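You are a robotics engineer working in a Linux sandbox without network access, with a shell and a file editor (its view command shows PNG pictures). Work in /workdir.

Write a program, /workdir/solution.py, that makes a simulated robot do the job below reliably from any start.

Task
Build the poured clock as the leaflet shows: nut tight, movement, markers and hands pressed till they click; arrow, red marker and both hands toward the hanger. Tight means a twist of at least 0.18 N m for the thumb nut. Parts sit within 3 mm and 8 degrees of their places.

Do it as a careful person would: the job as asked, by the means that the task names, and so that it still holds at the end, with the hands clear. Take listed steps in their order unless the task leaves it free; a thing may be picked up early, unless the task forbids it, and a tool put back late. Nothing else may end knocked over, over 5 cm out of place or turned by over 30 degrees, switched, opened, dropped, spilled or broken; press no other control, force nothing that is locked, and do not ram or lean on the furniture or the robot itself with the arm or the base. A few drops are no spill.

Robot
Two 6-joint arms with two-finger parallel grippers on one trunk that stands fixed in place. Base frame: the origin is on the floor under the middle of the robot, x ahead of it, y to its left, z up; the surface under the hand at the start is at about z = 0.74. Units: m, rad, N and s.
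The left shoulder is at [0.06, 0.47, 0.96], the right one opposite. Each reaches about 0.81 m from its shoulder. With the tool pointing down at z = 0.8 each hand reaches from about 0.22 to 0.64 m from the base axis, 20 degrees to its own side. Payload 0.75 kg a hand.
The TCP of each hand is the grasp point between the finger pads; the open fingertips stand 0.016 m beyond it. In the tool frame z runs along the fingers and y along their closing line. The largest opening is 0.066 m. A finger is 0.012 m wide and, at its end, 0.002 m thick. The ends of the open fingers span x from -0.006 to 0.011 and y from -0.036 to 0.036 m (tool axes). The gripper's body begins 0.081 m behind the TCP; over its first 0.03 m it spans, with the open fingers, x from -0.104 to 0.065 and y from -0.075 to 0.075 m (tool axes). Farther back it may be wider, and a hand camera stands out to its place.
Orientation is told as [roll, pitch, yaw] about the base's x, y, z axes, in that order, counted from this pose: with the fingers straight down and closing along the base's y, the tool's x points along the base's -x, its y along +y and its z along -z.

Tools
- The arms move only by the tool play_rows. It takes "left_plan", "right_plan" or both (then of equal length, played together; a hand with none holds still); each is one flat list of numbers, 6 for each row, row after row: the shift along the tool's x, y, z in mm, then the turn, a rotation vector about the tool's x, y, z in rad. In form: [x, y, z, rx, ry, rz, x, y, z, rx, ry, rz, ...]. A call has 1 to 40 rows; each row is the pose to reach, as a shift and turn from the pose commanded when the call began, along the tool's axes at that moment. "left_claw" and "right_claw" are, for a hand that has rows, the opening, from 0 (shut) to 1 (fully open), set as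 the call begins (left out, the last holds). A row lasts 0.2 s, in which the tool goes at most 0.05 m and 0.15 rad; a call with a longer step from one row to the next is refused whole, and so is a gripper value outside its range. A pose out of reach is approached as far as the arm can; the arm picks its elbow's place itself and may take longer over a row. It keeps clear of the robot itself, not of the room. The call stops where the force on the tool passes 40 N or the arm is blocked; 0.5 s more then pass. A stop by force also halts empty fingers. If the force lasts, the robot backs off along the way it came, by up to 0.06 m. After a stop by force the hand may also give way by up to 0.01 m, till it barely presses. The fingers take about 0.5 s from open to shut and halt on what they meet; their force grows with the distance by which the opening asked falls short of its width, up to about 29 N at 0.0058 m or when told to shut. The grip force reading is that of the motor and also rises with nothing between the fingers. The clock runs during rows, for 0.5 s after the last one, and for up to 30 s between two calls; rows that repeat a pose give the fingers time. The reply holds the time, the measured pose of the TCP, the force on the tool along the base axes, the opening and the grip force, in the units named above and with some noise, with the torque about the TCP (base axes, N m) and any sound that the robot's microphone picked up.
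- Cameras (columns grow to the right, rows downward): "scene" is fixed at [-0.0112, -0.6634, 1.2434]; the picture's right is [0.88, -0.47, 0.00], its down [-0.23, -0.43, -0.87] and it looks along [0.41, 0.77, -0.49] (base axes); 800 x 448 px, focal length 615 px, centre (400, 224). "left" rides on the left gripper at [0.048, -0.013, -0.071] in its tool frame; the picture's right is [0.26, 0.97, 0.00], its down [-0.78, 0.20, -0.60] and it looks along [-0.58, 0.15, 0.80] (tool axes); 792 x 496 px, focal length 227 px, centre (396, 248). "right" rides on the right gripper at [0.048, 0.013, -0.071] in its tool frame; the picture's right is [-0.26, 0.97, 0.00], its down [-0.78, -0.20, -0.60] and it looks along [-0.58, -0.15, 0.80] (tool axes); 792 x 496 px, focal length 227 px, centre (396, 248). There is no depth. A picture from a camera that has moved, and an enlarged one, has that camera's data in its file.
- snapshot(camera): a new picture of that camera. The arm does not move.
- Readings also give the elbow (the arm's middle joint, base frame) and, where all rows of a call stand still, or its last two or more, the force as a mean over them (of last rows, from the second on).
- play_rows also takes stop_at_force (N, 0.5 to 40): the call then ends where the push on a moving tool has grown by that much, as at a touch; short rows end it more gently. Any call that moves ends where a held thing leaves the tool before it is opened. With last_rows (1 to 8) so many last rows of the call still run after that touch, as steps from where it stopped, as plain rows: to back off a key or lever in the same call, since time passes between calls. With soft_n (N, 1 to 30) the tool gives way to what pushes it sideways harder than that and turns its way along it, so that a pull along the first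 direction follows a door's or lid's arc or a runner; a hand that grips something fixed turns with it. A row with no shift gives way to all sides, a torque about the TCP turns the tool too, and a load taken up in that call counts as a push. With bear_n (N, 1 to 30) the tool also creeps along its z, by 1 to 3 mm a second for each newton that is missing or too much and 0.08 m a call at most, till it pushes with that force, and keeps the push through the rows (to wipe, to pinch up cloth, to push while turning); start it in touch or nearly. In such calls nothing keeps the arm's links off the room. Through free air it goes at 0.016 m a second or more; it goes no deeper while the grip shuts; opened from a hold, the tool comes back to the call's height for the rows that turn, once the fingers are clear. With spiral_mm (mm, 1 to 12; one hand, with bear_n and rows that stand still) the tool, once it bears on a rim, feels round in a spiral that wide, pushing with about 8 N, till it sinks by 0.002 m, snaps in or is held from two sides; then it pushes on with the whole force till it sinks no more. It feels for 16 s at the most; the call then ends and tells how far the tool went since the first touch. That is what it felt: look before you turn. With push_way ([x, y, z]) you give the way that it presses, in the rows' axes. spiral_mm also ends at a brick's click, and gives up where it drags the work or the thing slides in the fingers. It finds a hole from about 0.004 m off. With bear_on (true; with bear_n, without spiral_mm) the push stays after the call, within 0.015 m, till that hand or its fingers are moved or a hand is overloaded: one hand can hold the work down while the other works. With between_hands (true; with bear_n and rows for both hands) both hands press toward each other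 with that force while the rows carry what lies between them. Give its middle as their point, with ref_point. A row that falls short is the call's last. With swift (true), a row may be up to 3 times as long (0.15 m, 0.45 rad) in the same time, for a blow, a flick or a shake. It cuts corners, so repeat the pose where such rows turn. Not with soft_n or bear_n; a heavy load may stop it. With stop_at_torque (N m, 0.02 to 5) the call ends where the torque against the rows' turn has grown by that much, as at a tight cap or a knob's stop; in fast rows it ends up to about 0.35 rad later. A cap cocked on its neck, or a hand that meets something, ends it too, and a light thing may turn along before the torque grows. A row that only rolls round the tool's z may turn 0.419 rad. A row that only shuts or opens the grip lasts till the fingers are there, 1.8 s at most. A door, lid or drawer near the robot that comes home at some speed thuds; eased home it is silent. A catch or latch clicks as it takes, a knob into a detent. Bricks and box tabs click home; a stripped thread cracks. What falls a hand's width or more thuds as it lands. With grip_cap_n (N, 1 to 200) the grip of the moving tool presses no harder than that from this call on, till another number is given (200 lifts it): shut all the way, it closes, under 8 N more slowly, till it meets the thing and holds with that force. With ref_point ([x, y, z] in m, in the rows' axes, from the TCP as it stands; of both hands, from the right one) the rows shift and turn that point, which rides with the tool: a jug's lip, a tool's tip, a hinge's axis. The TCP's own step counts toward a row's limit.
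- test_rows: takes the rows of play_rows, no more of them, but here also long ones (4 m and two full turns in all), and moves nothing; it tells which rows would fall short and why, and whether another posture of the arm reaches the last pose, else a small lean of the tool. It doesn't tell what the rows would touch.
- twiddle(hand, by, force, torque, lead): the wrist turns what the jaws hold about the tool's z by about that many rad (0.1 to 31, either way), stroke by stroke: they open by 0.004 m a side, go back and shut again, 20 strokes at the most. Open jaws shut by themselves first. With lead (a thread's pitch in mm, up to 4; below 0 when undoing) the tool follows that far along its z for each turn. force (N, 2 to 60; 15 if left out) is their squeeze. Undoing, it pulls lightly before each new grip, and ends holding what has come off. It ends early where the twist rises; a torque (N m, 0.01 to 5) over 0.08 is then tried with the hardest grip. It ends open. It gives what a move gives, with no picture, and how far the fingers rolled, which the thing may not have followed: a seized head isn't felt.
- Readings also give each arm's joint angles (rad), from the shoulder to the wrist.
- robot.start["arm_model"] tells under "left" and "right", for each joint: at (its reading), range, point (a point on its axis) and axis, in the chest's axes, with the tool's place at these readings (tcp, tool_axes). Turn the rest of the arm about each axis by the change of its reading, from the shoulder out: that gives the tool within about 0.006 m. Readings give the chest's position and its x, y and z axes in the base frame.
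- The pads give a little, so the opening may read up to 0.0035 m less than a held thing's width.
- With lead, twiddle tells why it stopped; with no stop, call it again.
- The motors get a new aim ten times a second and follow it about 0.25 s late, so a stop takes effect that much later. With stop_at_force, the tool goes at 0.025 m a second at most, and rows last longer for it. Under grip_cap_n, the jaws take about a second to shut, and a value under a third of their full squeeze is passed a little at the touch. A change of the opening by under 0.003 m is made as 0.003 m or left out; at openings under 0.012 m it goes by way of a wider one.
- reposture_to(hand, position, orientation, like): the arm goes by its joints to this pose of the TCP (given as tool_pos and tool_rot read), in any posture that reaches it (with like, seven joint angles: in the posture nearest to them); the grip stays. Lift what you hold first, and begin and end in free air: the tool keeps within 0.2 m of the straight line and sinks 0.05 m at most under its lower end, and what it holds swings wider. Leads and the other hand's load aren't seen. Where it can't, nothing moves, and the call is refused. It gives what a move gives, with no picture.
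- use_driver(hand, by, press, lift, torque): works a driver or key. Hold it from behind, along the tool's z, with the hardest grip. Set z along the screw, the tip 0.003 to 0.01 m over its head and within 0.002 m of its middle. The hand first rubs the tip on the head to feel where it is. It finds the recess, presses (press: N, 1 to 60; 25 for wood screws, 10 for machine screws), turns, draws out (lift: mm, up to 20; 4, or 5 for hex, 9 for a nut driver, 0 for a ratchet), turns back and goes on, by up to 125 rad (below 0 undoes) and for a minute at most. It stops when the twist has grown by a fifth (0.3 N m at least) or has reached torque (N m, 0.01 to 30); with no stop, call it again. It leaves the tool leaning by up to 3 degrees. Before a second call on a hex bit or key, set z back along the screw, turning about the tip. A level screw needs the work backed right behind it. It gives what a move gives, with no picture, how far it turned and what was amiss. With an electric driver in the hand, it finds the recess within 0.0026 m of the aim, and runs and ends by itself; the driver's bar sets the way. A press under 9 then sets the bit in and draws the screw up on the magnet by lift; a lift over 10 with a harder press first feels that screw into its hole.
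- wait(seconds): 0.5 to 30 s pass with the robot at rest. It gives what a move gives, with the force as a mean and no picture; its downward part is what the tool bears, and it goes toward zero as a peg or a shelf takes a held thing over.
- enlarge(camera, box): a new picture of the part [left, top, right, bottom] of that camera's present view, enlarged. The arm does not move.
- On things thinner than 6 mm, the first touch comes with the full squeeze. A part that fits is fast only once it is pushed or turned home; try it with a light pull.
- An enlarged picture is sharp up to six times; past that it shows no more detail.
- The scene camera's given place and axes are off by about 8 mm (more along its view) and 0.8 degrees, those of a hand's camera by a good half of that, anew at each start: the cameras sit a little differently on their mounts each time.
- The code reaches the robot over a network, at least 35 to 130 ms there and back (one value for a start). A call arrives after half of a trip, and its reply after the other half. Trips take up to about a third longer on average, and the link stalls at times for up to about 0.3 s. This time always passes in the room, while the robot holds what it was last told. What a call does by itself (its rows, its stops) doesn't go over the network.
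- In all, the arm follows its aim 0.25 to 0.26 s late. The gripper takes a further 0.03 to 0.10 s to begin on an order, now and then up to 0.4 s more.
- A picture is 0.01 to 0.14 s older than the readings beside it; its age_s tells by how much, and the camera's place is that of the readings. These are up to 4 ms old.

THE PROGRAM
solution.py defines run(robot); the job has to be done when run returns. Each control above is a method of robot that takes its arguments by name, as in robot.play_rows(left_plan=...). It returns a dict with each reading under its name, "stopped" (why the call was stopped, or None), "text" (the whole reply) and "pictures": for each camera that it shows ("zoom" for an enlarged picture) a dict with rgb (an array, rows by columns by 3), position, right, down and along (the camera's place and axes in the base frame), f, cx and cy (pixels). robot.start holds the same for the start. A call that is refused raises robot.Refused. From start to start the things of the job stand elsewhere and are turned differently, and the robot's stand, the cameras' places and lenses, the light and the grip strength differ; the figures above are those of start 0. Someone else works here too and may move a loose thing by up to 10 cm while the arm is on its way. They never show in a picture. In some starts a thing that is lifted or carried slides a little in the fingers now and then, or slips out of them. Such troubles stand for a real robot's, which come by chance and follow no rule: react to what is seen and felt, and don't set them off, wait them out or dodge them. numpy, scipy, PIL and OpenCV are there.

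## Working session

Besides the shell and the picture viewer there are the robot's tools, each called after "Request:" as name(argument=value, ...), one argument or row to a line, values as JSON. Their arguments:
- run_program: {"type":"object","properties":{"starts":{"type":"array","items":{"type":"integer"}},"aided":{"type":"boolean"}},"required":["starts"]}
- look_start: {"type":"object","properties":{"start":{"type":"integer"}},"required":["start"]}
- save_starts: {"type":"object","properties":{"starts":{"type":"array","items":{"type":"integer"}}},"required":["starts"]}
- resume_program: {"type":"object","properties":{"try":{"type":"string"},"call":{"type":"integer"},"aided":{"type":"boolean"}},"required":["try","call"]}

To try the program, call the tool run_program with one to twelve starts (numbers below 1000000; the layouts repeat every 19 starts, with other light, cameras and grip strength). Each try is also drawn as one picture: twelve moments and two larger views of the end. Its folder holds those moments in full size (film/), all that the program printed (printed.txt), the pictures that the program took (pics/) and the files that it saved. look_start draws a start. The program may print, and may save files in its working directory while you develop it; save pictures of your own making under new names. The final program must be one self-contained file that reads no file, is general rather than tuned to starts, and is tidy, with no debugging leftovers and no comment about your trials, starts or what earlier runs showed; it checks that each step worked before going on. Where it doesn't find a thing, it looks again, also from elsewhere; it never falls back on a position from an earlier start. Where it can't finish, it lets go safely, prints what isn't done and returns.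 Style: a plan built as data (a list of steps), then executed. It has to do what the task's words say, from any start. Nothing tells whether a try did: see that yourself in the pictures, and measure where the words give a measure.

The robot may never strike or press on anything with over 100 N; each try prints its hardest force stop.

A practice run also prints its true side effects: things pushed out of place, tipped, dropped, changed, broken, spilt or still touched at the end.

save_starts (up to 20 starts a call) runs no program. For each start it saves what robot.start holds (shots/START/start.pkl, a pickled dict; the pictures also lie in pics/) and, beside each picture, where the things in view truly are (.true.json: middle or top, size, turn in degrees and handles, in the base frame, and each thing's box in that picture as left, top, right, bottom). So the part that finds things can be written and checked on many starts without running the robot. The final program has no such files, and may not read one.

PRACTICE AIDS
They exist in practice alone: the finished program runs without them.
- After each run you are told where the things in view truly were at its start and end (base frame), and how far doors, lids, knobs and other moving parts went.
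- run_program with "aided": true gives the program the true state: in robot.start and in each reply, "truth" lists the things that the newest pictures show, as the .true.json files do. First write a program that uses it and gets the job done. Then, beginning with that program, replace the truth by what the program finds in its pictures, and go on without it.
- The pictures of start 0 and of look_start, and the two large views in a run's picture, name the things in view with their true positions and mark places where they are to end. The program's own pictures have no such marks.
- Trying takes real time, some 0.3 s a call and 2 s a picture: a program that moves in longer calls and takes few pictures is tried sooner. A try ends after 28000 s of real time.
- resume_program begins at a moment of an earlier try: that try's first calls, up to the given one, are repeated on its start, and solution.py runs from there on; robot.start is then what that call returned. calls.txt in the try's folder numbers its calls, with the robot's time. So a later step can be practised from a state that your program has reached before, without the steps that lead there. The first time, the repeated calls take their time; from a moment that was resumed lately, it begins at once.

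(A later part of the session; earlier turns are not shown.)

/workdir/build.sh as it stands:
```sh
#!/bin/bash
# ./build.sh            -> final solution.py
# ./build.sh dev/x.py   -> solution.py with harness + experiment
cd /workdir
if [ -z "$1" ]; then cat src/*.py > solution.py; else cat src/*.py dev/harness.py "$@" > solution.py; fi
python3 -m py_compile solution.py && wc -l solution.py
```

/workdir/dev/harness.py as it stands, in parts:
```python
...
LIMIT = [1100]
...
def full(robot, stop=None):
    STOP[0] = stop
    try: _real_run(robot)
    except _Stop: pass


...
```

Request:
resume_program(
  try="037_start44",
  call=88,
  aided=true,
)

```text
start 44: the program ran to its end; ended at 190 s after 53 calls; force stops 0; side effects: none; picture: runs/041_start44/film.png
truly, at the start (base frame, m): clock case middle [0.435, 0.031, 0.753], turned 53.0 degrees; poured dial middle [0.481, 0.302, 0.792], turned -86.0 degrees; rubber washer middle [0.488, -0.214, 0.754], turned 92.0 degrees; clock movement middle [0.323, 0.292, 0.771], turned -86.0 degrees; thumb nut middle [0.726, -0.256, 0.744], turned -140.0 degrees; twelve marker middle [0.337, -0.321, 0.75], turned 92.0 degrees; hour marker middle [0.389, -0.371, 0.75], turned 92.0 degrees; hour marker middle [0.333, -0.217, 0.75], turned 92.0 degrees; quarter marker middle [0.385, -0.267, 0.75], turned 92.0 degrees; hour marker middle [0.437, -0.317, 0.75], turned 92.0 degrees; hour marker middle [0.339, -0.373, 0.75], turned 92.0 degrees; quarter marker middle [0.433, -0.213, 0.75], turned 92.0 degrees; hour marker middle [0.335, -0.269, 0.75], turned 92.0 degrees; hour marker middle [0.387, -0.319, 0.75], turned 92.0 degrees; quarter marker middle [0.439, -0.369, 0.75], turned 92.0 degrees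; hour marker middle [0.383, -0.215, 0.75], turned 92.0 degrees
truly, at the end (base frame, m): clock case middle [0.365, 0.001, 0.753], turned -59.0 degrees; poured dial middle [0.345, -0.012, 0.77], turned -59.0 degrees; rubber washer middle [0.488, -0.214, 0.754], turned 92.0 degrees; clock movement middle [0.34, -0.014, 0.775], turned -59.0 degrees; thumb nut middle [0.726, -0.256, 0.744], turned -140.0 degrees; twelve marker middle [0.337, -0.321, 0.75], turned 92.0 degrees; hour marker middle [0.389, -0.371, 0.75], turned 92.0 degrees; hour marker middle [0.333, -0.217, 0.75], turned 92.0 degrees; quarter marker middle [0.385, -0.267, 0.75], turned 92.0 degrees; hour marker middle [0.437, -0.317, 0.75], turned 92.0 degrees; hour marker middle [0.339, -0.373, 0.75], turned 92.0 degrees; quarter marker middle [0.433, -0.213, 0.75], turned 92.0 degrees; hour marker middle [0.335, -0.269, 0.75], turned 92.0 degrees; hour marker middle [0.387, -0.319, 0.75], turned 92.0 degrees; quarter marker middle [0.439, -0.369, 0.75], turned 92.0 degrees; hour marker middle [0.383, -0.215, 0.75], turned 92.0 degrees
[141] end; sim 190 real 124 s
```

```bash
cd /workdir; cut -c1-170 runs/041*/log.txt | grep -v "     dial \["
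```

```text
[88 0s] ==== STEP 4 lay the dial on the case
[91 117s]    checked dial False [75.5 93.6 -7.2] mm [ -8.2   6.2 -14.3] deg [([0.418, 0.084, 0.761], -73.0, 10, [0.728, 0.794], [0.2, 0.2, 0.017])] [([0.365, 0.001, 0.753
[91 117s]    chose dial 8
[95 123s]    located [413.8  72.7 762.6] h14.8 t10.3 moved [1.3 1.  0.2] | true poured dial [0.418, 0.084] h17 t10 z[0.728, 0.794]
[98 127s]    take [-0.1  0.6 -0.2] mm [0.4 0.2 0.1] deg F[-2.8, 3.7, 0.1] w22.6
[100 128s]       dial to seat [73.2 93.1 57.1] mm [ -1.6  -2.8 -17.2] deg
[112 148s]    located [483.2 283.  795.5] h4.6 t0.2 moved [-0.8 -1.8  1. ] | true poured dial [0.482, 0.297] h6 t0 z[0.784, 0.801]
[117 153s]    take [-0.4  0.2 -0.1] mm [ 0.1  0.1 -0.4] deg F[-2.7, 0.3, 0.2] w24.9
[119 154s]       dial to seat [147.3 304.3  62.3] mm [  0.   -0.2 -25.8] deg
[121 158s]       dial to seat [-2.7 -0.6 42.5] mm [-1.1 -0.1 -0.5] deg
[125 162s]       dial to seat [-0.2  2.1 25. ] mm [-0.3  0.2 -0. ] deg
[127 163s]       dial to seat [ 0.8 -1.1 19.7] mm [-1.1 -0.6 -0.1] deg
[131 170s]    checked dial True [-0.4 -0.2  0.5] mm [ 0.2  0.3 -0.3] deg [([0.345, -0.012, 0.77], -59.0, 0, [0.761, 0.778], [0.2, 0.2, 0.017])] [([0.365, 0.001, 0.753], -
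[131 170s] ==== STEP 5 bring the arms into line
[141 190s]    errors right [-0.5 -4.7 -7.5 64.2 37.4 -6.5  0.  -0.  -0.5]
[141 190s] >>>> end; sim 190 real 124 s
```

```bash
cd /workdir && cat > dev/x.py <<'E'
def experiment(robot):
    LIMIT[0] = 2000
    full(robot)
E
./build.sh dev/x.py; cat > dev/sum.sh <<'E'
#!/bin/bash
# summary of a batch
for d in /workdir/runs/$1_start*; do f=$d/log.txt
echo "${d##*_}: tucks $(grep TUCK $f | awk '{print substr($NF,1,1)}' | tr -d '\n') pecks $(grep -E 'PECK|STEP' $f | awk '/STEP/{if(n)printf "%d ",n; n=0} /PECK/{n++} END{print n}') hands $(grep 'HAND ' $f | awk '{print $(NF-2)"("$NF")"}' | tr '\n' ' ') pops $(grep -c ' pop' $f) nip $(grep ' nip ' $f | sed -E 's/.*nip (.).*friction ([0-9.]{1,4}).*, ([-0-9.]+), ([-0-9.]+)\]/\1 f\2 \3 \4/' | tr '\n' ';')"
done
E
chmod +x dev/sum.sh
```

```text
2400 solution.py
```

Request:
run_program(
  starts=[52,53,54,55,56,57,58,59,60,61,62,63],
  aided=true,
)

```text
start 52: the program ran to its end; ended at 881 s after 632 calls; force stops 0; side effects: none; picture: runs/042_start52/film.png
truly, at the start (base frame, m): clock case middle [0.437, 0.128, 0.753], turned -14.0 degrees; poured dial middle [0.507, 0.392, 0.792], turned -101.0 degrees; rubber washer middle [0.499, -0.067, 0.754], turned 88.0 degrees; clock movement middle [0.352, 0.421, 0.771], turned -101.0 degrees; thumb nut middle [0.583, -0.077, 0.748], turned -41.0 degrees; twelve marker middle [0.341, -0.162, 0.75], turned 88.0 degrees; hour marker middle [0.389, -0.216, 0.75], turned 88.0 degrees; hour marker middle [0.344, -0.058, 0.75], turned 88.0 degrees; quarter marker middle [0.392, -0.112, 0.75], turned 88.0 degrees; hour marker middle [0.441, -0.166, 0.75], turned 88.0 degrees; hour marker middle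 [0.339, -0.214, 0.75], turned 88.0 degrees; quarter marker middle [0.444, -0.062, 0.75], turned 88.0 degrees; hour marker middle [0.342, -0.11, 0.75], turned 88.0 degrees; hour marker middle [0.391, -0.164, 0.75], turned 88.0 degrees; quarter marker middle [0.439, -0.218, 0.75], turned 88.0 degrees; hour marker middle [0.394, -0.06, 0.75], turned 88.0 degrees
truly, at the end (base frame, m): clock case middle [0.354, 0.102, 0.753], turned -64.0 degrees; poured dial middle [0.333, 0.091, 0.77], turned -64.0 degrees; rubber washer middle [0.333, 0.092, 0.774], turned 83.0 degrees; clock movement middle [0.329, 0.089, 0.775], turned -64.0 degrees; thumb nut middle [0.333, 0.091, 0.78], turned -53.0 degrees; twelve marker middle [0.403, 0.125, 0.778], turned 50.0 degrees; hour marker middle [0.328, 0.013, 0.778], turned 90.0 degrees; hour marker middle [0.338, 0.169, 0.778], turned 178.0 degrees; quarter marker middle [0.263, 0.057, 0.778], turned 120.0 degrees; hour marker middle [0.29, 0.026, 0.778], turned 68.0 degrees; hour marker middle [0.398, 0.047, 0.778], turned 39.0 degrees; quarter marker middle [0.299, 0.161, 0.778], turned 78.0 degrees; hour marker middle [0.377, 0.156, 0.778], turned -177.0 degrees; hour marker middle [0.411, 0.085, 0.778], turned 58.0 degrees; quarter marker middle [0.367, 0.021, 0.778], turned 89.0 degrees; hour marker middle [0.268, 0.134, 0.778], turned 87.0 degrees
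[331] press on the white marker at 10: the white marker is no longer where it was
[401] press on the white marker at 11: the white marker is no longer where it was
[606] press on the hour hand: the hour hand had to be turned
[631] The clock is built.
[632] end; sim 881 real 1719 s

start 53: the program ran to its end; ended at 768 s after 567 calls; force stops 0; side effects: none; picture: runs/042_start53/film.png
truly, at the start (base frame, m): clock case middle [0.399, 0.116, 0.753], turned 25.0 degrees; poured dial middle [0.459, 0.39, 0.792], turned -86.0 degrees; rubber washer middle [0.449, -0.083, 0.754], turned 91.0 degrees; clock movement middle [0.301, 0.379, 0.771], turned -86.0 degrees; thumb nut middle [0.505, -0.111, 0.748], turned -165.0 degrees; twelve marker middle [0.297, -0.188, 0.75], turned 91.0 degrees; hour marker middle [0.348, -0.238, 0.75], turned 91.0 degrees; hour marker middle [0.294, -0.084, 0.75], turned 91.0 degrees; quarter marker middle [0.345, -0.134, 0.75], turned 91.0 degrees; hour marker middle [0.397, -0.185, 0.75], turned 91.0 degrees; hour marker middle [0.298, -0.24, 0.75], turned 91.0 degrees; quarter marker middle [0.394, -0.081, 0.75], turned 91.0 degrees; hour marker middle [0.295, -0.136, 0.75], turned 91.0 degrees; hour marker middle [0.347, -0.186, 0.75], turned 91.0 degrees; quarter marker middle [0.398, -0.237, 0.75], turned 91.0 degrees; hour marker middle [0.344, -0.082, 0.75], turned 91.0 degrees
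truly, at the end (base frame, m): clock case middle [0.346, 0.075, 0.753], turned -67.0 degrees; poured dial middle [0.324, 0.066, 0.77], turned -67.0 degrees; rubber washer middle [0.324, 0.066, 0.774], turned 88.0 degrees; clock movement middle [0.319, 0.064, 0.775], turned -67.0 degrees; thumb nut middle [0.324, 0.066, 0.78], turned 130.0 degrees; twelve marker middle [0.395, 0.097, 0.778], turned 52.0 degrees; hour marker middle [0.386, 0.019, 0.778], turned 153.0 degrees; hour marker middle [0.261, 0.113, 0.778], turned 72.0 degrees; quarter marker middle [0.252, 0.035, 0.778], turned 110.0 degrees; hour marker middle [0.277, 0.003, 0.778], turned 72.0 degrees; hour marker middle [0.314, -0.012, 0.778], turned 94.0 degrees; quarter marker middle [0.293, 0.138, 0.778], turned 73.0 degrees; hour marker middle [0.37, 0.128, 0.778], turned 162.0 degrees; hour marker middle [0.401, 0.057, 0.778], turned 51.0 degrees; quarter marker middle [0.354, -0.006, 0.778], turned 91.0 degrees; hour marker middle [0.333, 0.143, 0.778], turned 151.0 degrees
[29] set the case ready: the case is no longer where it was
[566] The clock is built.
[567] end; sim 768 real 1511 s

start 54: the program ran to its end; ended at 706 s after 549 calls; force stops 0; side effects: none; picture: runs/042_start54/film.png
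truly, at the start (base frame, m): clock case middle [0.393, 0.017, 0.753], turned -83.0 degrees; poured dial middle [0.466, 0.374, 0.792], turned -95.0 degrees; rubber washer middle [0.447, -0.14, 0.754], turned 90.0 degrees; clock movement middle [0.309, 0.389, 0.771], turned -95.0 degrees; thumb nut middle [0.575, -0.115, 0.744], turned 90.0 degrees; twelve marker middle [0.292, -0.241, 0.75], turned 90.0 degrees; hour marker middle [0.342, -0.293, 0.75], turned 90.0 degrees; hour marker middle [0.292, -0.137, 0.75], turned 90.0 degrees; quarter marker middle [0.342, -0.189, 0.75], turned 90.0 degrees; hour marker middle [0.392, -0.241, 0.75], turned 90.0 degrees; hour marker middle [0.292, -0.293, 0.75], turned 90.0 degrees; quarter marker middle [0.392, -0.137, 0.75], turned 90.0 degrees; hour marker middle [0.292, -0.189, 0.75], turned 90.0 degrees; hour marker middle [0.342, -0.241, 0.75], turned 90.0 degrees; quarter marker middle [0.392, -0.293, 0.75], turned 90.0 degrees; hour marker middle [0.342, -0.137, 0.75], turned 90.0 degrees
truly, at the end (base frame, m): clock case middle [0.351, 0.024, 0.753], turned -58.0 degrees; poured dial middle [0.331, 0.011, 0.77], turned -57.0 degrees; rubber washer middle [0.331, 0.012, 0.774], turned 80.0 degrees; clock movement middle [0.327, 0.009, 0.775], turned -58.0 degrees; thumb nut middle [0.331, 0.011, 0.78], turned 71.0 degrees; twelve marker middle [0.397, 0.053, 0.778], turned 42.0 degrees; hour marker middle [0.401, -0.025, 0.778], turned 50.0 degrees; hour marker middle [0.262, 0.047, 0.778], turned 100.0 degrees; quarter marker middle [0.266, -0.031, 0.778], turned 90.0 degrees; hour marker middle [0.296, -0.058, 0.778], turned 79.0 degrees; hour marker middle [0.335, -0.067, 0.778], turned 89.0 degrees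; quarter marker middle [0.289, 0.077, 0.778], turned 96.0 degrees; hour marker middle [0.367, 0.08, 0.778], turned 38.0 degrees; hour marker middle [0.409, 0.015, 0.778], turned 40.0 degrees; quarter marker middle [0.373, -0.054, 0.778], turned 90.0 degrees; hour marker middle [0.327, 0.089, 0.778], turned 50.0 degrees
[548] The clock is built.
[549] end; sim 706 real 1431 s

start 55: the program ran to its end; ended at 699 s after 552 calls; force stops 0; side effects: none; picture: runs/042_start55/film.png
truly, at the start (base frame, m): clock case middle [0.451, 0.099, 0.753], turned -108.0 degrees; poured dial middle [0.473, 0.342, 0.792], turned -89.0 degrees; rubber washer middle [0.492, -0.127, 0.754], turned 88.0 degrees; clock movement middle [0.315, 0.339, 0.771], turned -89.0 degrees; thumb nut middle [0.644, -0.147, 0.744], turned -69.0 degrees; twelve marker middle [0.334, -0.224, 0.75], turned 88.0 degrees; hour marker middle [0.383, -0.277, 0.75], turned 88.0 degrees; hour marker middle [0.337, -0.12, 0.75], turned 88.0 degrees; quarter marker middle [0.386, -0.173, 0.75], turned 88.0 degrees; hour marker middle [0.434, -0.227, 0.75], turned 88.0 degrees; hour marker middle [0.333, -0.276, 0.75], turned 88.0 degrees; quarter marker middle [0.437, -0.123, 0.75], turned 88.0 degrees; hour marker middle [0.336, -0.172, 0.75], turned 88.0 degrees; hour marker middle [0.384, -0.225, 0.75], turned 88.0 degrees; quarter marker middle [0.433, -0.279, 0.75], turned 88.0 degrees; hour marker middle [0.387, -0.121, 0.75], turned 88.0 degrees
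truly, at the end (base frame, m): clock case middle [0.357, 0.046, 0.753], turned -58.0 degrees; poured dial middle [0.337, 0.033, 0.77], turned -58.0 degrees; rubber washer middle [0.336, 0.034, 0.774], turned 89.0 degrees; clock movement middle [0.333, 0.031, 0.775], turned -58.0 degrees; thumb nut middle [0.337, 0.033, 0.78], turned -100.0 degrees; twelve marker middle [0.402, 0.075, 0.778], turned 51.0 degrees; hour marker middle [0.34, -0.045, 0.778], turned 91.0 degrees; hour marker middle [0.333, 0.111, 0.778], turned 58.0 degrees; quarter marker middle [0.271, -0.009, 0.778], turned 118.0 degrees; hour marker middle [0.3, -0.036, 0.778], turned 77.0 degrees; hour marker middle [0.406, -0.003, 0.778], turned 39.0 degrees; quarter marker middle [0.295, 0.099, 0.778], turned 98.0 degrees; hour marker middle [0.373, 0.102, 0.778], turned 49.0 degrees; hour marker middle [0.414, 0.037, 0.778], turned 61.0 degrees; quarter marker middle [0.378, -0.033, 0.778], turned 89.0 degrees; hour marker middle [0.267, 0.069, 0.778], turned 99.0 degrees
[551] The clock is built.
[552] end; sim 699 real 1479 s

start 56: the program ran to its end; ended at 830 s after 622 calls; force stops 0; side effects: none; picture: runs/042_start56/film.png
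truly, at the start (base frame, m): clock case middle [0.418, 0.173, 0.753], turned 59.0 degrees; poured dial middle [0.513, 0.481, 0.792], turned -80.0 degrees; rubber washer middle [0.489, -0.087, 0.754], turned 90.0 degrees; clock movement middle [0.357, 0.455, 0.771], turned -80.0 degrees; thumb nut middle [0.547, -0.071, 0.748], turned 75.0 degrees; twelve marker middle [0.334, -0.188, 0.75], turned 90.0 degrees; hour marker middle [0.384, -0.24, 0.75], turned 90.0 degrees; hour marker middle [0.334, -0.084, 0.75], turned 90.0 degrees; quarter marker middle [0.384, -0.136, 0.75], turned 90.0 degrees; hour marker middle [0.434, -0.188, 0.75], turned 90.0 degrees; hour marker middle [0.334, -0.24, 0.75], turned 90.0 degrees; quarter marker middle [0.434, -0.084, 0.75], turned 90.0 degrees; hour marker middle [0.334, -0.136, 0.75], turned 90.0 degrees; hour marker middle [0.384, -0.188, 0.75], turned 90.0 degrees; quarter marker middle [0.434, -0.24, 0.75], turned 90.0 degrees; hour marker middle [0.384, -0.084, 0.75], turned 90.0 degrees
truly, at the end (base frame, m): clock case middle [0.356, 0.069, 0.753], turned -58.0 degrees; poured dial middle [0.337, 0.056, 0.77], turned -58.0 degrees; rubber washer middle [0.336, 0.058, 0.774], turned 84.0 degrees; clock movement middle [0.332, 0.054, 0.775], turned -58.0 degrees; thumb nut middle [0.336, 0.057, 0.78], turned 50.0 degrees; twelve marker middle [0.403, 0.098, 0.778], turned 51.0 degrees; hour marker middle [0.406, 0.02, 0.778], turned 50.0 degrees; hour marker middle [0.339, -0.022, 0.778], turned 92.0 degrees; quarter marker middle [0.271, 0.015, 0.778], turned 90.0 degrees; hour marker middle [0.415, 0.059, 0.778], turned 69.0 degrees; hour marker middle [0.3, -0.012, 0.778], turned 77.0 degrees; quarter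 marker middle [0.296, 0.123, 0.778], turned 80.0 degrees; hour marker middle [0.268, 0.093, 0.778], turned 89.0 degrees; hour marker middle [0.259, 0.054, 0.778], turned 131.0 degrees; quarter marker middle [0.378, -0.01, 0.778], turned 92.0 degrees; hour marker middle [0.335, 0.134, 0.778], turned 155.0 degrees
[31] set the case ready: the case is no longer where it was
[621] The clock is built.
[622] end; sim 830 real 1601 s

start 57: the program ran to its end; ended at 754 s after 614 calls; force stops 0; side effects: none; picture: runs/042_start57/film.png
truly, at the start (base frame, m): clock case middle [0.391, 0.11, 0.753], turned -78.0 degrees; poured dial middle [0.447, 0.381, 0.792], turned -81.0 degrees; rubber washer middle [0.442, -0.126, 0.754], turned 89.0 degrees; clock movement middle [0.291, 0.356, 0.771], turned -81.0 degrees; thumb nut middle [0.496, -0.149, 0.748], turned -31.0 degrees; twelve marker middle [0.285, -0.224, 0.75], turned 89.0 degrees; hour marker middle [0.334, -0.277, 0.75], turned 89.0 degrees; hour marker middle [0.287, -0.12, 0.75], turned 89.0 degrees; quarter marker middle [0.336, -0.173, 0.75], turned 89.0 degrees; hour marker middle [0.385, -0.226, 0.75], turned 89.0 degrees; hour marker middle [0.284, -0.276, 0.75], turned 89.0 degrees; quarter marker middle [0.387, -0.122, 0.75], turned 89.0 degrees; hour marker middle [0.286, -0.172, 0.75], turned 89.0 degrees; hour marker middle [0.335, -0.225, 0.75], turned 89.0 degrees; quarter marker middle [0.384, -0.278, 0.75], turned 89.0 degrees; hour marker middle [0.337, -0.121, 0.75], turned 89.0 degrees
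truly, at the end (base frame, m): clock case middle [0.361, 0.027, 0.753], turned -68.0 degrees; poured dial middle [0.339, 0.017, 0.77], turned -67.0 degrees; rubber washer middle [0.339, 0.018, 0.774], turned 84.0 degrees; clock movement middle [0.334, 0.016, 0.775], turned -68.0 degrees; thumb nut middle [0.339, 0.018, 0.78], turned -65.0 degrees; twelve marker middle [0.411, 0.048, 0.778], turned 37.0 degrees; hour marker middle [0.401, -0.03, 0.778], turned 89.0 degrees; hour marker middle [0.277, 0.065, 0.778], turned 89.0 degrees; quarter marker middle [0.267, -0.013, 0.778], turned 108.0 degrees; hour marker middle [0.292, -0.045, 0.778], turned 70.0 degrees; hour marker middle [0.329, -0.06, 0.778], turned 79.0 degrees; quarter marker middle [0.309, 0.089, 0.778], turned 82.0 degrees; hour marker middle [0.262, 0.027, 0.778], turned 88.0 degrees; hour marker middle [0.417, 0.008, 0.778], turned 41.0 degrees; quarter marker middle [0.369, -0.054, 0.778], turned 90.0 degrees; hour marker middle [0.349, 0.095, 0.778], turned 50.0 degrees
[73] lay the dial on the case: stopped in row 11 (left hand): the held thing left the tool; the commanded pose is now the measured one
[118] lay the dial on the case: stopped in row 4 (left hand): the held thing left the tool; the commanded pose is now the measured one
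[613] The clock is built.
[614] end; sim 754 real 1503 s

start 58: the program ran to its end; ended at 741 s after 568 calls; force stops 0; side effects: none; picture: runs/042_start58/film.png
truly, at the start (base frame, m): clock case middle [0.443, 0.038, 0.753], turned 33.0 degrees; poured dial middle [0.488, 0.299, 0.792], turned -89.0 degrees; rubber washer middle [0.494, -0.189, 0.754], turned 89.0 degrees; clock movement middle [0.33, 0.295, 0.771], turned -89.0 degrees; thumb nut middle [0.727, -0.268, 0.744], turned -110.0 degrees; twelve marker middle [0.337, -0.287, 0.75], turned 89.0 degrees; hour marker middle [0.386, -0.34, 0.75], turned 89.0 degrees; hour marker middle [0.339, -0.183, 0.75], turned 89.0 degrees; quarter marker middle [0.388, -0.236, 0.75], turned 89.0 degrees; hour marker middle [0.437, -0.289, 0.75], turned 89.0 degrees; hour marker middle [0.336, -0.339, 0.75], turned 89.0 degrees; quarter marker middle [0.439, -0.185, 0.75], turned 89.0 degrees; hour marker middle [0.338, -0.235, 0.75], turned 89.0 degrees; hour marker middle [0.387, -0.288, 0.75], turned 89.0 degrees; quarter marker middle [0.436, -0.341, 0.75], turned 89.0 degrees; hour marker middle [0.389, -0.184, 0.75], turned 89.0 degrees
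truly, at the end (base frame, m): clock case middle [0.347, -0.009, 0.753], turned -57.0 degrees; poured dial middle [0.327, -0.022, 0.77], turned -57.0 degrees; rubber washer middle [0.327, -0.022, 0.774], turned 95.0 degrees; clock movement middle [0.323, -0.024, 0.775], turned -57.0 degrees; thumb nut middle [0.327, -0.022, 0.78], turned -130.0 degrees; twelve marker middle [0.393, 0.021, 0.778], turned 50.0 degrees; hour marker middle [0.332, -0.1, 0.778], turned 93.0 degrees; hour marker middle [0.323, 0.056, 0.778], turned 65.0 degrees; quarter marker middle [0.262, -0.065, 0.778], turned 126.0 degrees; hour marker middle [0.293, -0.092, 0.778], turned 96.0 degrees; hour marker middle [0.397, -0.057, 0.778], turned 96.0 degrees; quarter marker middle [0.284, 0.043, 0.778], turned 96.0 degrees; hour marker middle [0.362, 0.047, 0.778], turned 52.0 degrees; hour marker middle [0.405, -0.018, 0.778], turned 106.0 degrees; quarter marker middle [0.37, -0.087, 0.778], turned 98.0 degrees; hour marker middle [0.258, 0.013, 0.778], turned 99.0 degrees
[522] press on the hour hand: the hour hand had to be turned
[531] press on the hour hand: the hour hand had to be turned
[542] press on the hour hand: the hour hand had to be turned
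[567] The clock is built.
[568] end; sim 741 real 1544 s

start 59: the program ran to its end; ended at 792 s after 583 calls; force stops 0; side effects: none; picture: runs/042_start59/film.png
truly, at the start (base frame, m): clock case middle [0.499, 0.133, 0.753], turned -158.0 degrees; poured dial middle [0.478, 0.463, 0.792], turned -93.0 degrees; rubber washer middle [0.502, -0.084, 0.754], turned 90.0 degrees; clock movement middle [0.321, 0.473, 0.771], turned -93.0 degrees; thumb nut middle [0.59, -0.119, 0.748], turned 136.0 degrees; twelve marker middle [0.347, -0.186, 0.75], turned 90.0 degrees; hour marker middle [0.398, -0.237, 0.75], turned 90.0 degrees; hour marker middle [0.347, -0.082, 0.75], turned 90.0 degrees; quarter marker middle [0.397, -0.133, 0.75], turned 90.0 degrees; hour marker middle [0.447, -0.185, 0.75], turned 90.0 degrees; hour marker middle [0.348, -0.238, 0.75], turned 90.0 degrees; quarter marker middle [0.447, -0.081, 0.75], turned 90.0 degrees; hour marker middle [0.347, -0.134, 0.75], turned 90.0 degrees; hour marker middle [0.397, -0.185, 0.75], turned 90.0 degrees; quarter marker middle [0.448, -0.237, 0.75], turned 90.0 degrees; hour marker middle [0.397, -0.081, 0.75], turned 90.0 degrees
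truly, at the end (base frame, m): clock case middle [0.363, 0.074, 0.753], turned -63.0 degrees; poured dial middle [0.343, 0.063, 0.77], turned -62.0 degrees; rubber washer middle [0.342, 0.064, 0.774], turned 84.0 degrees; clock movement middle [0.337, 0.061, 0.775], turned -63.0 degrees; thumb nut middle [0.342, 0.063, 0.78], turned 136.0 degrees; twelve marker middle [0.412, 0.099, 0.778], turned 61.0 degrees; hour marker middle [0.339, -0.015, 0.778], turned 91.0 degrees; hour marker middle [0.346, 0.141, 0.778], turned 151.0 degrees; quarter marker middle [0.273, 0.027, 0.778], turned 109.0 degrees; hour marker middle [0.301, -0.003, 0.778], turned 79.0 degrees; hour marker middle [0.408, 0.021, 0.778], turned 42.0 degrees; quarter marker middle [0.306, 0.132, 0.778], turned 77.0 degrees; hour marker middle [0.384, 0.129, 0.778], turned 51.0 degrees; hour marker middle [0.421, 0.06, 0.778], turned 59.0 degrees; quarter marker middle [0.379, -0.006, 0.778], turned 90.0 degrees; hour marker middle [0.277, 0.105, 0.778], turned 109.0 degrees
[386] press on the white marker at 11: the white marker is no longer where it was
[582] The clock is built.
[583] end; sim 792 real 1577 s

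start 60: the program ran to its end; ended at 742 s after 565 calls; force stops 0; side effects: none; picture: runs/042_start60/film.png
truly, at the start (base frame, m): clock case middle [0.371, 0.112, 0.753], turned 135.0 degrees; poured dial middle [0.472, 0.413, 0.792], turned -94.0 degrees; rubber washer middle [0.44, -0.096, 0.754], turned 92.0 degrees; clock movement middle [0.314, 0.423, 0.771], turned -94.0 degrees; thumb nut middle [0.615, -0.159, 0.744], turned -64.0 degrees; twelve marker middle [0.288, -0.202, 0.75], turned 92.0 degrees; hour marker middle [0.339, -0.252, 0.75], turned 92.0 degrees; hour marker middle [0.285, -0.098, 0.75], turned 92.0 degrees; quarter marker middle [0.336, -0.148, 0.75], turned 92.0 degrees; hour marker middle [0.388, -0.199, 0.75], turned 92.0 degrees; hour marker middle [0.289, -0.254, 0.75], turned 92.0 degrees; quarter marker middle [0.385, -0.095, 0.75], turned 92.0 degrees; hour marker middle [0.286, -0.15, 0.75], turned 92.0 degrees; hour marker middle [0.338, -0.2, 0.75], turned 92.0 degrees; quarter marker middle [0.389, -0.251, 0.75], turned 92.0 degrees; hour marker middle [0.335, -0.096, 0.75], turned 92.0 degrees
truly, at the end (base frame, m): clock case middle [0.352, 0.061, 0.753], turned -69.0 degrees; poured dial middle [0.33, 0.052, 0.77], turned -68.0 degrees; rubber washer middle [0.33, 0.053, 0.774], turned 92.0 degrees; clock movement middle [0.325, 0.051, 0.775], turned -69.0 degrees; thumb nut middle [0.33, 0.053, 0.78], turned -74.0 degrees; twelve marker middle [0.402, 0.081, 0.778], turned 50.0 degrees; hour marker middle [0.391, 0.004, 0.778], turned 60.0 degrees; hour marker middle [0.269, 0.1, 0.778], turned 80.0 degrees; quarter marker middle [0.258, 0.023, 0.778], turned 120.0 degrees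; hour marker middle [0.282, -0.009, 0.778], turned 70.0 degrees; hour marker middle [0.319, -0.025, 0.778], turned 97.0 degrees; quarter marker middle [0.301, 0.124, 0.778], turned 73.0 degrees; hour marker middle [0.378, 0.113, 0.778], turned 153.0 degrees; hour marker middle [0.407, 0.041, 0.778], turned 51.0 degrees; quarter marker middle [0.359, -0.021, 0.778], turned 90.0 degrees; hour marker middle [0.341, 0.129, 0.778], turned 152.0 degrees
[564] The clock is built.
[565] end; sim 742 real 1532 s

start 61: the program ran to its end; ended at 765 s after 578 calls; force stops 0; side effects: none; picture: runs/042_start61/film.png
truly, at the start (base frame, m): clock case middle [0.438, 0.118, 0.753], turned -166.0 degrees; poured dial middle [0.455, 0.415, 0.792], turned -98.0 degrees; rubber washer middle [0.437, -0.069, 0.754], turned 93.0 degrees; clock movement middle [0.298, 0.437, 0.771], turned -98.0 degrees; thumb nut middle [0.577, -0.1, 0.744], turned 131.0 degrees; twelve marker middle [0.287, -0.177, 0.75], turned 93.0 degrees; hour marker middle [0.34, -0.227, 0.75], turned 93.0 degrees; hour marker middle [0.282, -0.073, 0.75], turned 93.0 degrees; quarter marker middle [0.335, -0.123, 0.75], turned 93.0 degrees; hour marker middle [0.387, -0.172, 0.75], turned 93.0 degrees; hour marker middle [0.29, -0.229, 0.75], turned 93.0 degrees; quarter marker middle [0.382, -0.068, 0.75], turned 93.0 degrees; hour marker middle [0.285, -0.125, 0.75], turned 93.0 degrees; hour marker middle [0.337, -0.175, 0.75], turned 93.0 degrees; quarter marker middle [0.39, -0.224, 0.75], turned 93.0 degrees; hour marker middle [0.332, -0.071, 0.75], turned 93.0 degrees
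truly, at the end (base frame, m): clock case middle [0.362, 0.085, 0.753], turned -64.0 degrees; poured dial middle [0.341, 0.075, 0.77], turned -64.0 degrees; rubber washer middle [0.34, 0.075, 0.774], turned 90.0 degrees; clock movement middle [0.336, 0.073, 0.775], turned -64.0 degrees; thumb nut middle [0.341, 0.075, 0.78], turned 137.0 degrees; twelve marker middle [0.411, 0.109, 0.778], turned 52.0 degrees; hour marker middle [0.405, 0.031, 0.778], turned 153.0 degrees; hour marker middle [0.276, 0.118, 0.778], turned 58.0 degrees; quarter marker middle [0.271, 0.04, 0.778], turned 115.0 degrees; hour marker middle [0.297, 0.01, 0.778], turned 74.0 degrees; hour marker middle [0.335, -0.003, 0.778], turned 98.0 degrees; quarter marker middle [0.306, 0.145, 0.778], turned 173.0 degrees; hour marker middle [0.263, 0.08, 0.778], turned 92.0 degrees; hour marker middle [0.419, 0.069, 0.778], turned 52.0 degrees; quarter marker middle [0.375, 0.005, 0.778], turned 94.0 degrees; hour marker middle [0.346, 0.152, 0.778], turned 153.0 degrees
[577] The clock is built.
[578] end; sim 765 real 1520 s

start 62: the program ran to its end; ended at 783 s after 575 calls; force stops 0; side effects: none; picture: runs/042_start62/film.png
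truly, at the start (base frame, m): clock case middle [0.384, 0.145, 0.753], turned -54.0 degrees; poured dial middle [0.44, 0.417, 0.792], turned -94.0 degrees; rubber washer middle [0.447, -0.09, 0.754], turned 90.0 degrees; clock movement middle [0.283, 0.427, 0.771], turned -94.0 degrees; thumb nut middle [0.636, -0.156, 0.744], turned -94.0 degrees; twelve marker middle [0.292, -0.191, 0.75], turned 90.0 degrees; hour marker middle [0.342, -0.243, 0.75], turned 90.0 degrees; hour marker middle [0.292, -0.087, 0.75], turned 90.0 degrees; quarter marker middle [0.342, -0.139, 0.75], turned 90.0 degrees; hour marker middle [0.392, -0.191, 0.75], turned 90.0 degrees; hour marker middle [0.292, -0.243, 0.75], turned 90.0 degrees; quarter marker middle [0.392, -0.087, 0.75], turned 90.0 degrees; hour marker middle [0.292, -0.139, 0.75], turned 90.0 degrees; hour marker middle [0.342, -0.191, 0.75], turned 90.0 degrees; quarter marker middle [0.392, -0.243, 0.75], turned 90.0 degrees; hour marker middle [0.342, -0.087, 0.75], turned 90.0 degrees
truly, at the end (base frame, m): clock case middle [0.339, 0.067, 0.753], turned -76.0 degrees; poured dial middle [0.316, 0.062, 0.77], turned -76.0 degrees; rubber washer middle [0.316, 0.061, 0.774], turned 78.0 degrees; clock movement middle [0.312, 0.06, 0.775], turned -76.0 degrees; thumb nut middle [0.316, 0.061, 0.78], turned -90.0 degrees; twelve marker middle [0.392, 0.08, 0.778], turned 52.0 degrees; hour marker middle [0.294, -0.013, 0.778], turned 90.0 degrees; hour marker middle [0.338, 0.137, 0.778], turned 144.0 degrees; quarter marker middle [0.24, 0.043, 0.778], turned 123.0 degrees; hour marker middle [0.259, 0.008, 0.778], turned 59.0 degrees; hour marker middle [0.37, 0.005, 0.778], turned 142.0 degrees; quarter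 marker middle [0.298, 0.138, 0.778], turned 73.0 degrees; hour marker middle [0.372, 0.116, 0.778], turned 154.0 degrees; hour marker middle [0.391, 0.04, 0.778], turned 60.0 degrees; quarter marker middle [0.334, -0.014, 0.778], turned 94.0 degrees; hour marker middle [0.262, 0.118, 0.778], turned 82.0 degrees
[570] press on the minute hand: the minute hand had to be turned
[574] The clock is built.
[575] end; sim 783 real 1544 s

start 63: the program ran to its end; ended at 770 s after 621 calls; force stops 0; side effects: none; picture: runs/042_start63/film.png
truly, at the start (base frame, m): clock case middle [0.435, 0.031, 0.753], turned 53.0 degrees; poured dial middle [0.481, 0.302, 0.792], turned -86.0 degrees; rubber washer middle [0.488, -0.214, 0.754], turned 92.0 degrees; clock movement middle [0.323, 0.292, 0.771], turned -86.0 degrees; thumb nut middle [0.726, -0.256, 0.744], turned -140.0 degrees; twelve marker middle [0.337, -0.321, 0.75], turned 92.0 degrees; hour marker middle [0.389, -0.371, 0.75], turned 92.0 degrees; hour marker middle [0.333, -0.217, 0.75], turned 92.0 degrees; quarter marker middle [0.385, -0.267, 0.75], turned 92.0 degrees; hour marker middle [0.437, -0.317, 0.75], turned 92.0 degrees; hour marker middle [0.339, -0.373, 0.75], turned 92.0 degrees; quarter marker middle [0.433, -0.213, 0.75], turned 92.0 degrees; hour marker middle [0.335, -0.269, 0.75], turned 92.0 degrees; hour marker middle [0.387, -0.319, 0.75], turned 92.0 degrees; quarter marker middle [0.439, -0.369, 0.75], turned 92.0 degrees; hour marker middle [0.383, -0.215, 0.75], turned 92.0 degrees
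truly, at the end (base frame, m): clock case middle [0.361, -0.003, 0.753], turned -61.0 degrees; poured dial middle [0.34, -0.015, 0.769], turned -61.0 degrees; rubber washer middle [0.341, -0.015, 0.774], turned 87.0 degrees; clock movement middle [0.337, -0.017, 0.775], turned -61.0 degrees; thumb nut middle [0.341, -0.014, 0.78], turned -165.0 degrees; twelve marker middle [0.409, 0.022, 0.778], turned 39.0 degrees; hour marker middle [0.339, -0.093, 0.778], turned 92.0 degrees; hour marker middle [0.342, 0.063, 0.778], turned 51.0 degrees; quarter marker middle [0.272, -0.052, 0.778], turned 131.0 degrees; hour marker middle [0.3, -0.082, 0.778], turned 93.0 degrees; hour marker middle [0.407, -0.056, 0.778], turned 91.0 degrees; quarter marker middle [0.303, 0.053, 0.778], turned 99.0 degrees; hour marker middle [0.381, 0.052, 0.778], turned 51.0 degrees; hour marker middle [0.418, -0.017, 0.778], turned 72.0 degrees; quarter marker middle [0.378, -0.083, 0.778], turned 92.0 degrees; hour marker middle [0.274, 0.025, 0.778], turned 93.0 degrees
[620] The clock is built.
[621] end; sim 770 real 1629 s
```

```bash
cd /workdir; dev/sum.sh 042
```

```text
start52: tucks T pecks 1 1 1 1 1 2 1 1 1 2 1 1 1 1 hands -8.0(4.5) -1.0(4.5) -3.0(5.7)  pops 1 nip T f0.17 0.45 0.53;
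start53: tucks T pecks 1 1 2 1 1 1 1 1 1 1 1 1 1 1 hands -2.0(4.5) -2.0(5.8)  pops 0 nip T f0.08 0.39 0.41;
start54: tucks T pecks 1 1 2 3 1 1 1 1 1 1 2 1 1 1 hands 0.0(4.5) -1.0(5.8)  pops 0 nip T f0.12 0.41 0.48;
start55: tucks T pecks 1 1 1 1 1 2 1 2 2 1 2 2 1 2 hands 1.0(4.5) 1.0(5.8)  pops 0 nip T f0.18 0.5 0.55;
start56: tucks T pecks 1 1 1 1 5 2 1 1 1 2 2 1 1 1 hands -2.0(4.5) 0.0(5.8)  pops 0 nip T f0.07 0.34 0.38;
start57: tucks T pecks 1 1 1 1 1 1 1 1 1 1 2 3 1 2 hands -1.0(4.5) -1.0(5.8)  pops 0 nip T f0.14 0.43 0.51;
start58: tucks FFT pecks 1 1 1 1 1 5 1 1 1 1 2 1 1 1 hands 19.0(4.4) 6.0(4.5) 6.0(4.5) 2.0(4.5) -1.0(5.8)  pops 2 nip T f0.09 0.41 0.46;
start59: tucks T pecks 1 1 2 1 5 1 1 1 2 1 1 1 1 1 hands 1.0(4.5) 0.0(5.8)  pops 0 nip T f0.14 0.4 0.47;
start60: tucks T pecks 1 1 1 2 2 1 2 1 1 1 2 2 1 1 hands -1.0(4.5) -2.0(5.8)  pops 0 nip T f0.1 0.38 0.48;
start61: tucks T pecks 2 1 2 1 1 1 1 2 1 1 1 1 1 1 hands -2.0(4.5) -1.0(5.8)  pops 0 nip T f0.12 0.05 0.48;
start62: tucks T pecks 1 2 1 1 1 2 1 2 1 1 2 1 1 2 hands -2.0(4.5) 5.0(5.5) -0.0(5.8)  pops 1 nip T f0.13 0.38 0.53;
start63: tucks FFT pecks 1 1 1 3 1 1 1 3 1 2 8 2 1 2 hands 0.0(4.5) -1.0(5.8)  pops 0 nip T f0.15 0.44 0.45;
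```

```bash
cd /workdir && ls && wc -l src/*.py && cat build.sh && cat dev/x.py && cat dev/sum.sh && ls runs | tail -20
```

```text
__pycache__
an1.py
an2.py
an3.py
an4.py
an5.py
an6.py
an6b.py
an6c.py
an7.py
build.sh
dev
mont.py
pics
runs
shots
solution.py
src
src_v1
src_v2
src_v3
src_v4
src_v5
src_v6
start0
survey.py
t1.py
t2.py
   118 src/a_geom.py
   305 src/c_view.py
   194 src/d1_dial.py
   179 src/d2_things.py
   332 src/e_arm.py
   261 src/f_cell.py
   307 src/g_steps.py
   437 src/h_parts.py
    49 src/z_plan.py
  2182 total
#!/bin/bash
# ./build.sh            -> final solution.py
# ./build.sh dev/x.py   -> solution.py with harness + experiment
cd /workdir
if [ -z "$1" ]; then cat src/*.py > solution.py; else cat src/*.py dev/harness.py "$@" > solution.py; fi
python3 -m py_compile solution.py && wc -l solution.py
def experiment(robot):
    LIMIT[0] = 2000
    full(robot)
#!/bin/bash
# summary of a batch
for d in /workdir/runs/$1_start*; do f=$d/log.txt
echo "${d##*_}: tucks $(grep TUCK $f | awk '{print substr($NF,1,1)}' | tr -d '\n') pecks $(grep -E 'PECK|STEP' $f | awk '/STEP/{if(n)printf "%d ",n; n=0} /PECK/{n++} END{print n}') hands $(grep 'HAND ' $f | awk '{print $(NF-2)"("$NF")"}' | tr '\n' ' ') pops $(grep -c ' pop' $f) nip $(grep ' nip ' $f | sed -E 's/.*nip (.).*friction ([0-9.]{1,4}).*, ([-0-9.]+), ([-0-9.]+)\]/\1 f\2 \3 \4/' | tr '\n' ';')"
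done
037_start51
038_start40
038_start41
038_start42
038_start46
039_start48
040_start48
041_start44
042_start52
042_start53
042_start54
042_start55
042_start56
042_start57
042_start58
042_start59
042_start60
042_start61
042_start62
042_start63
```

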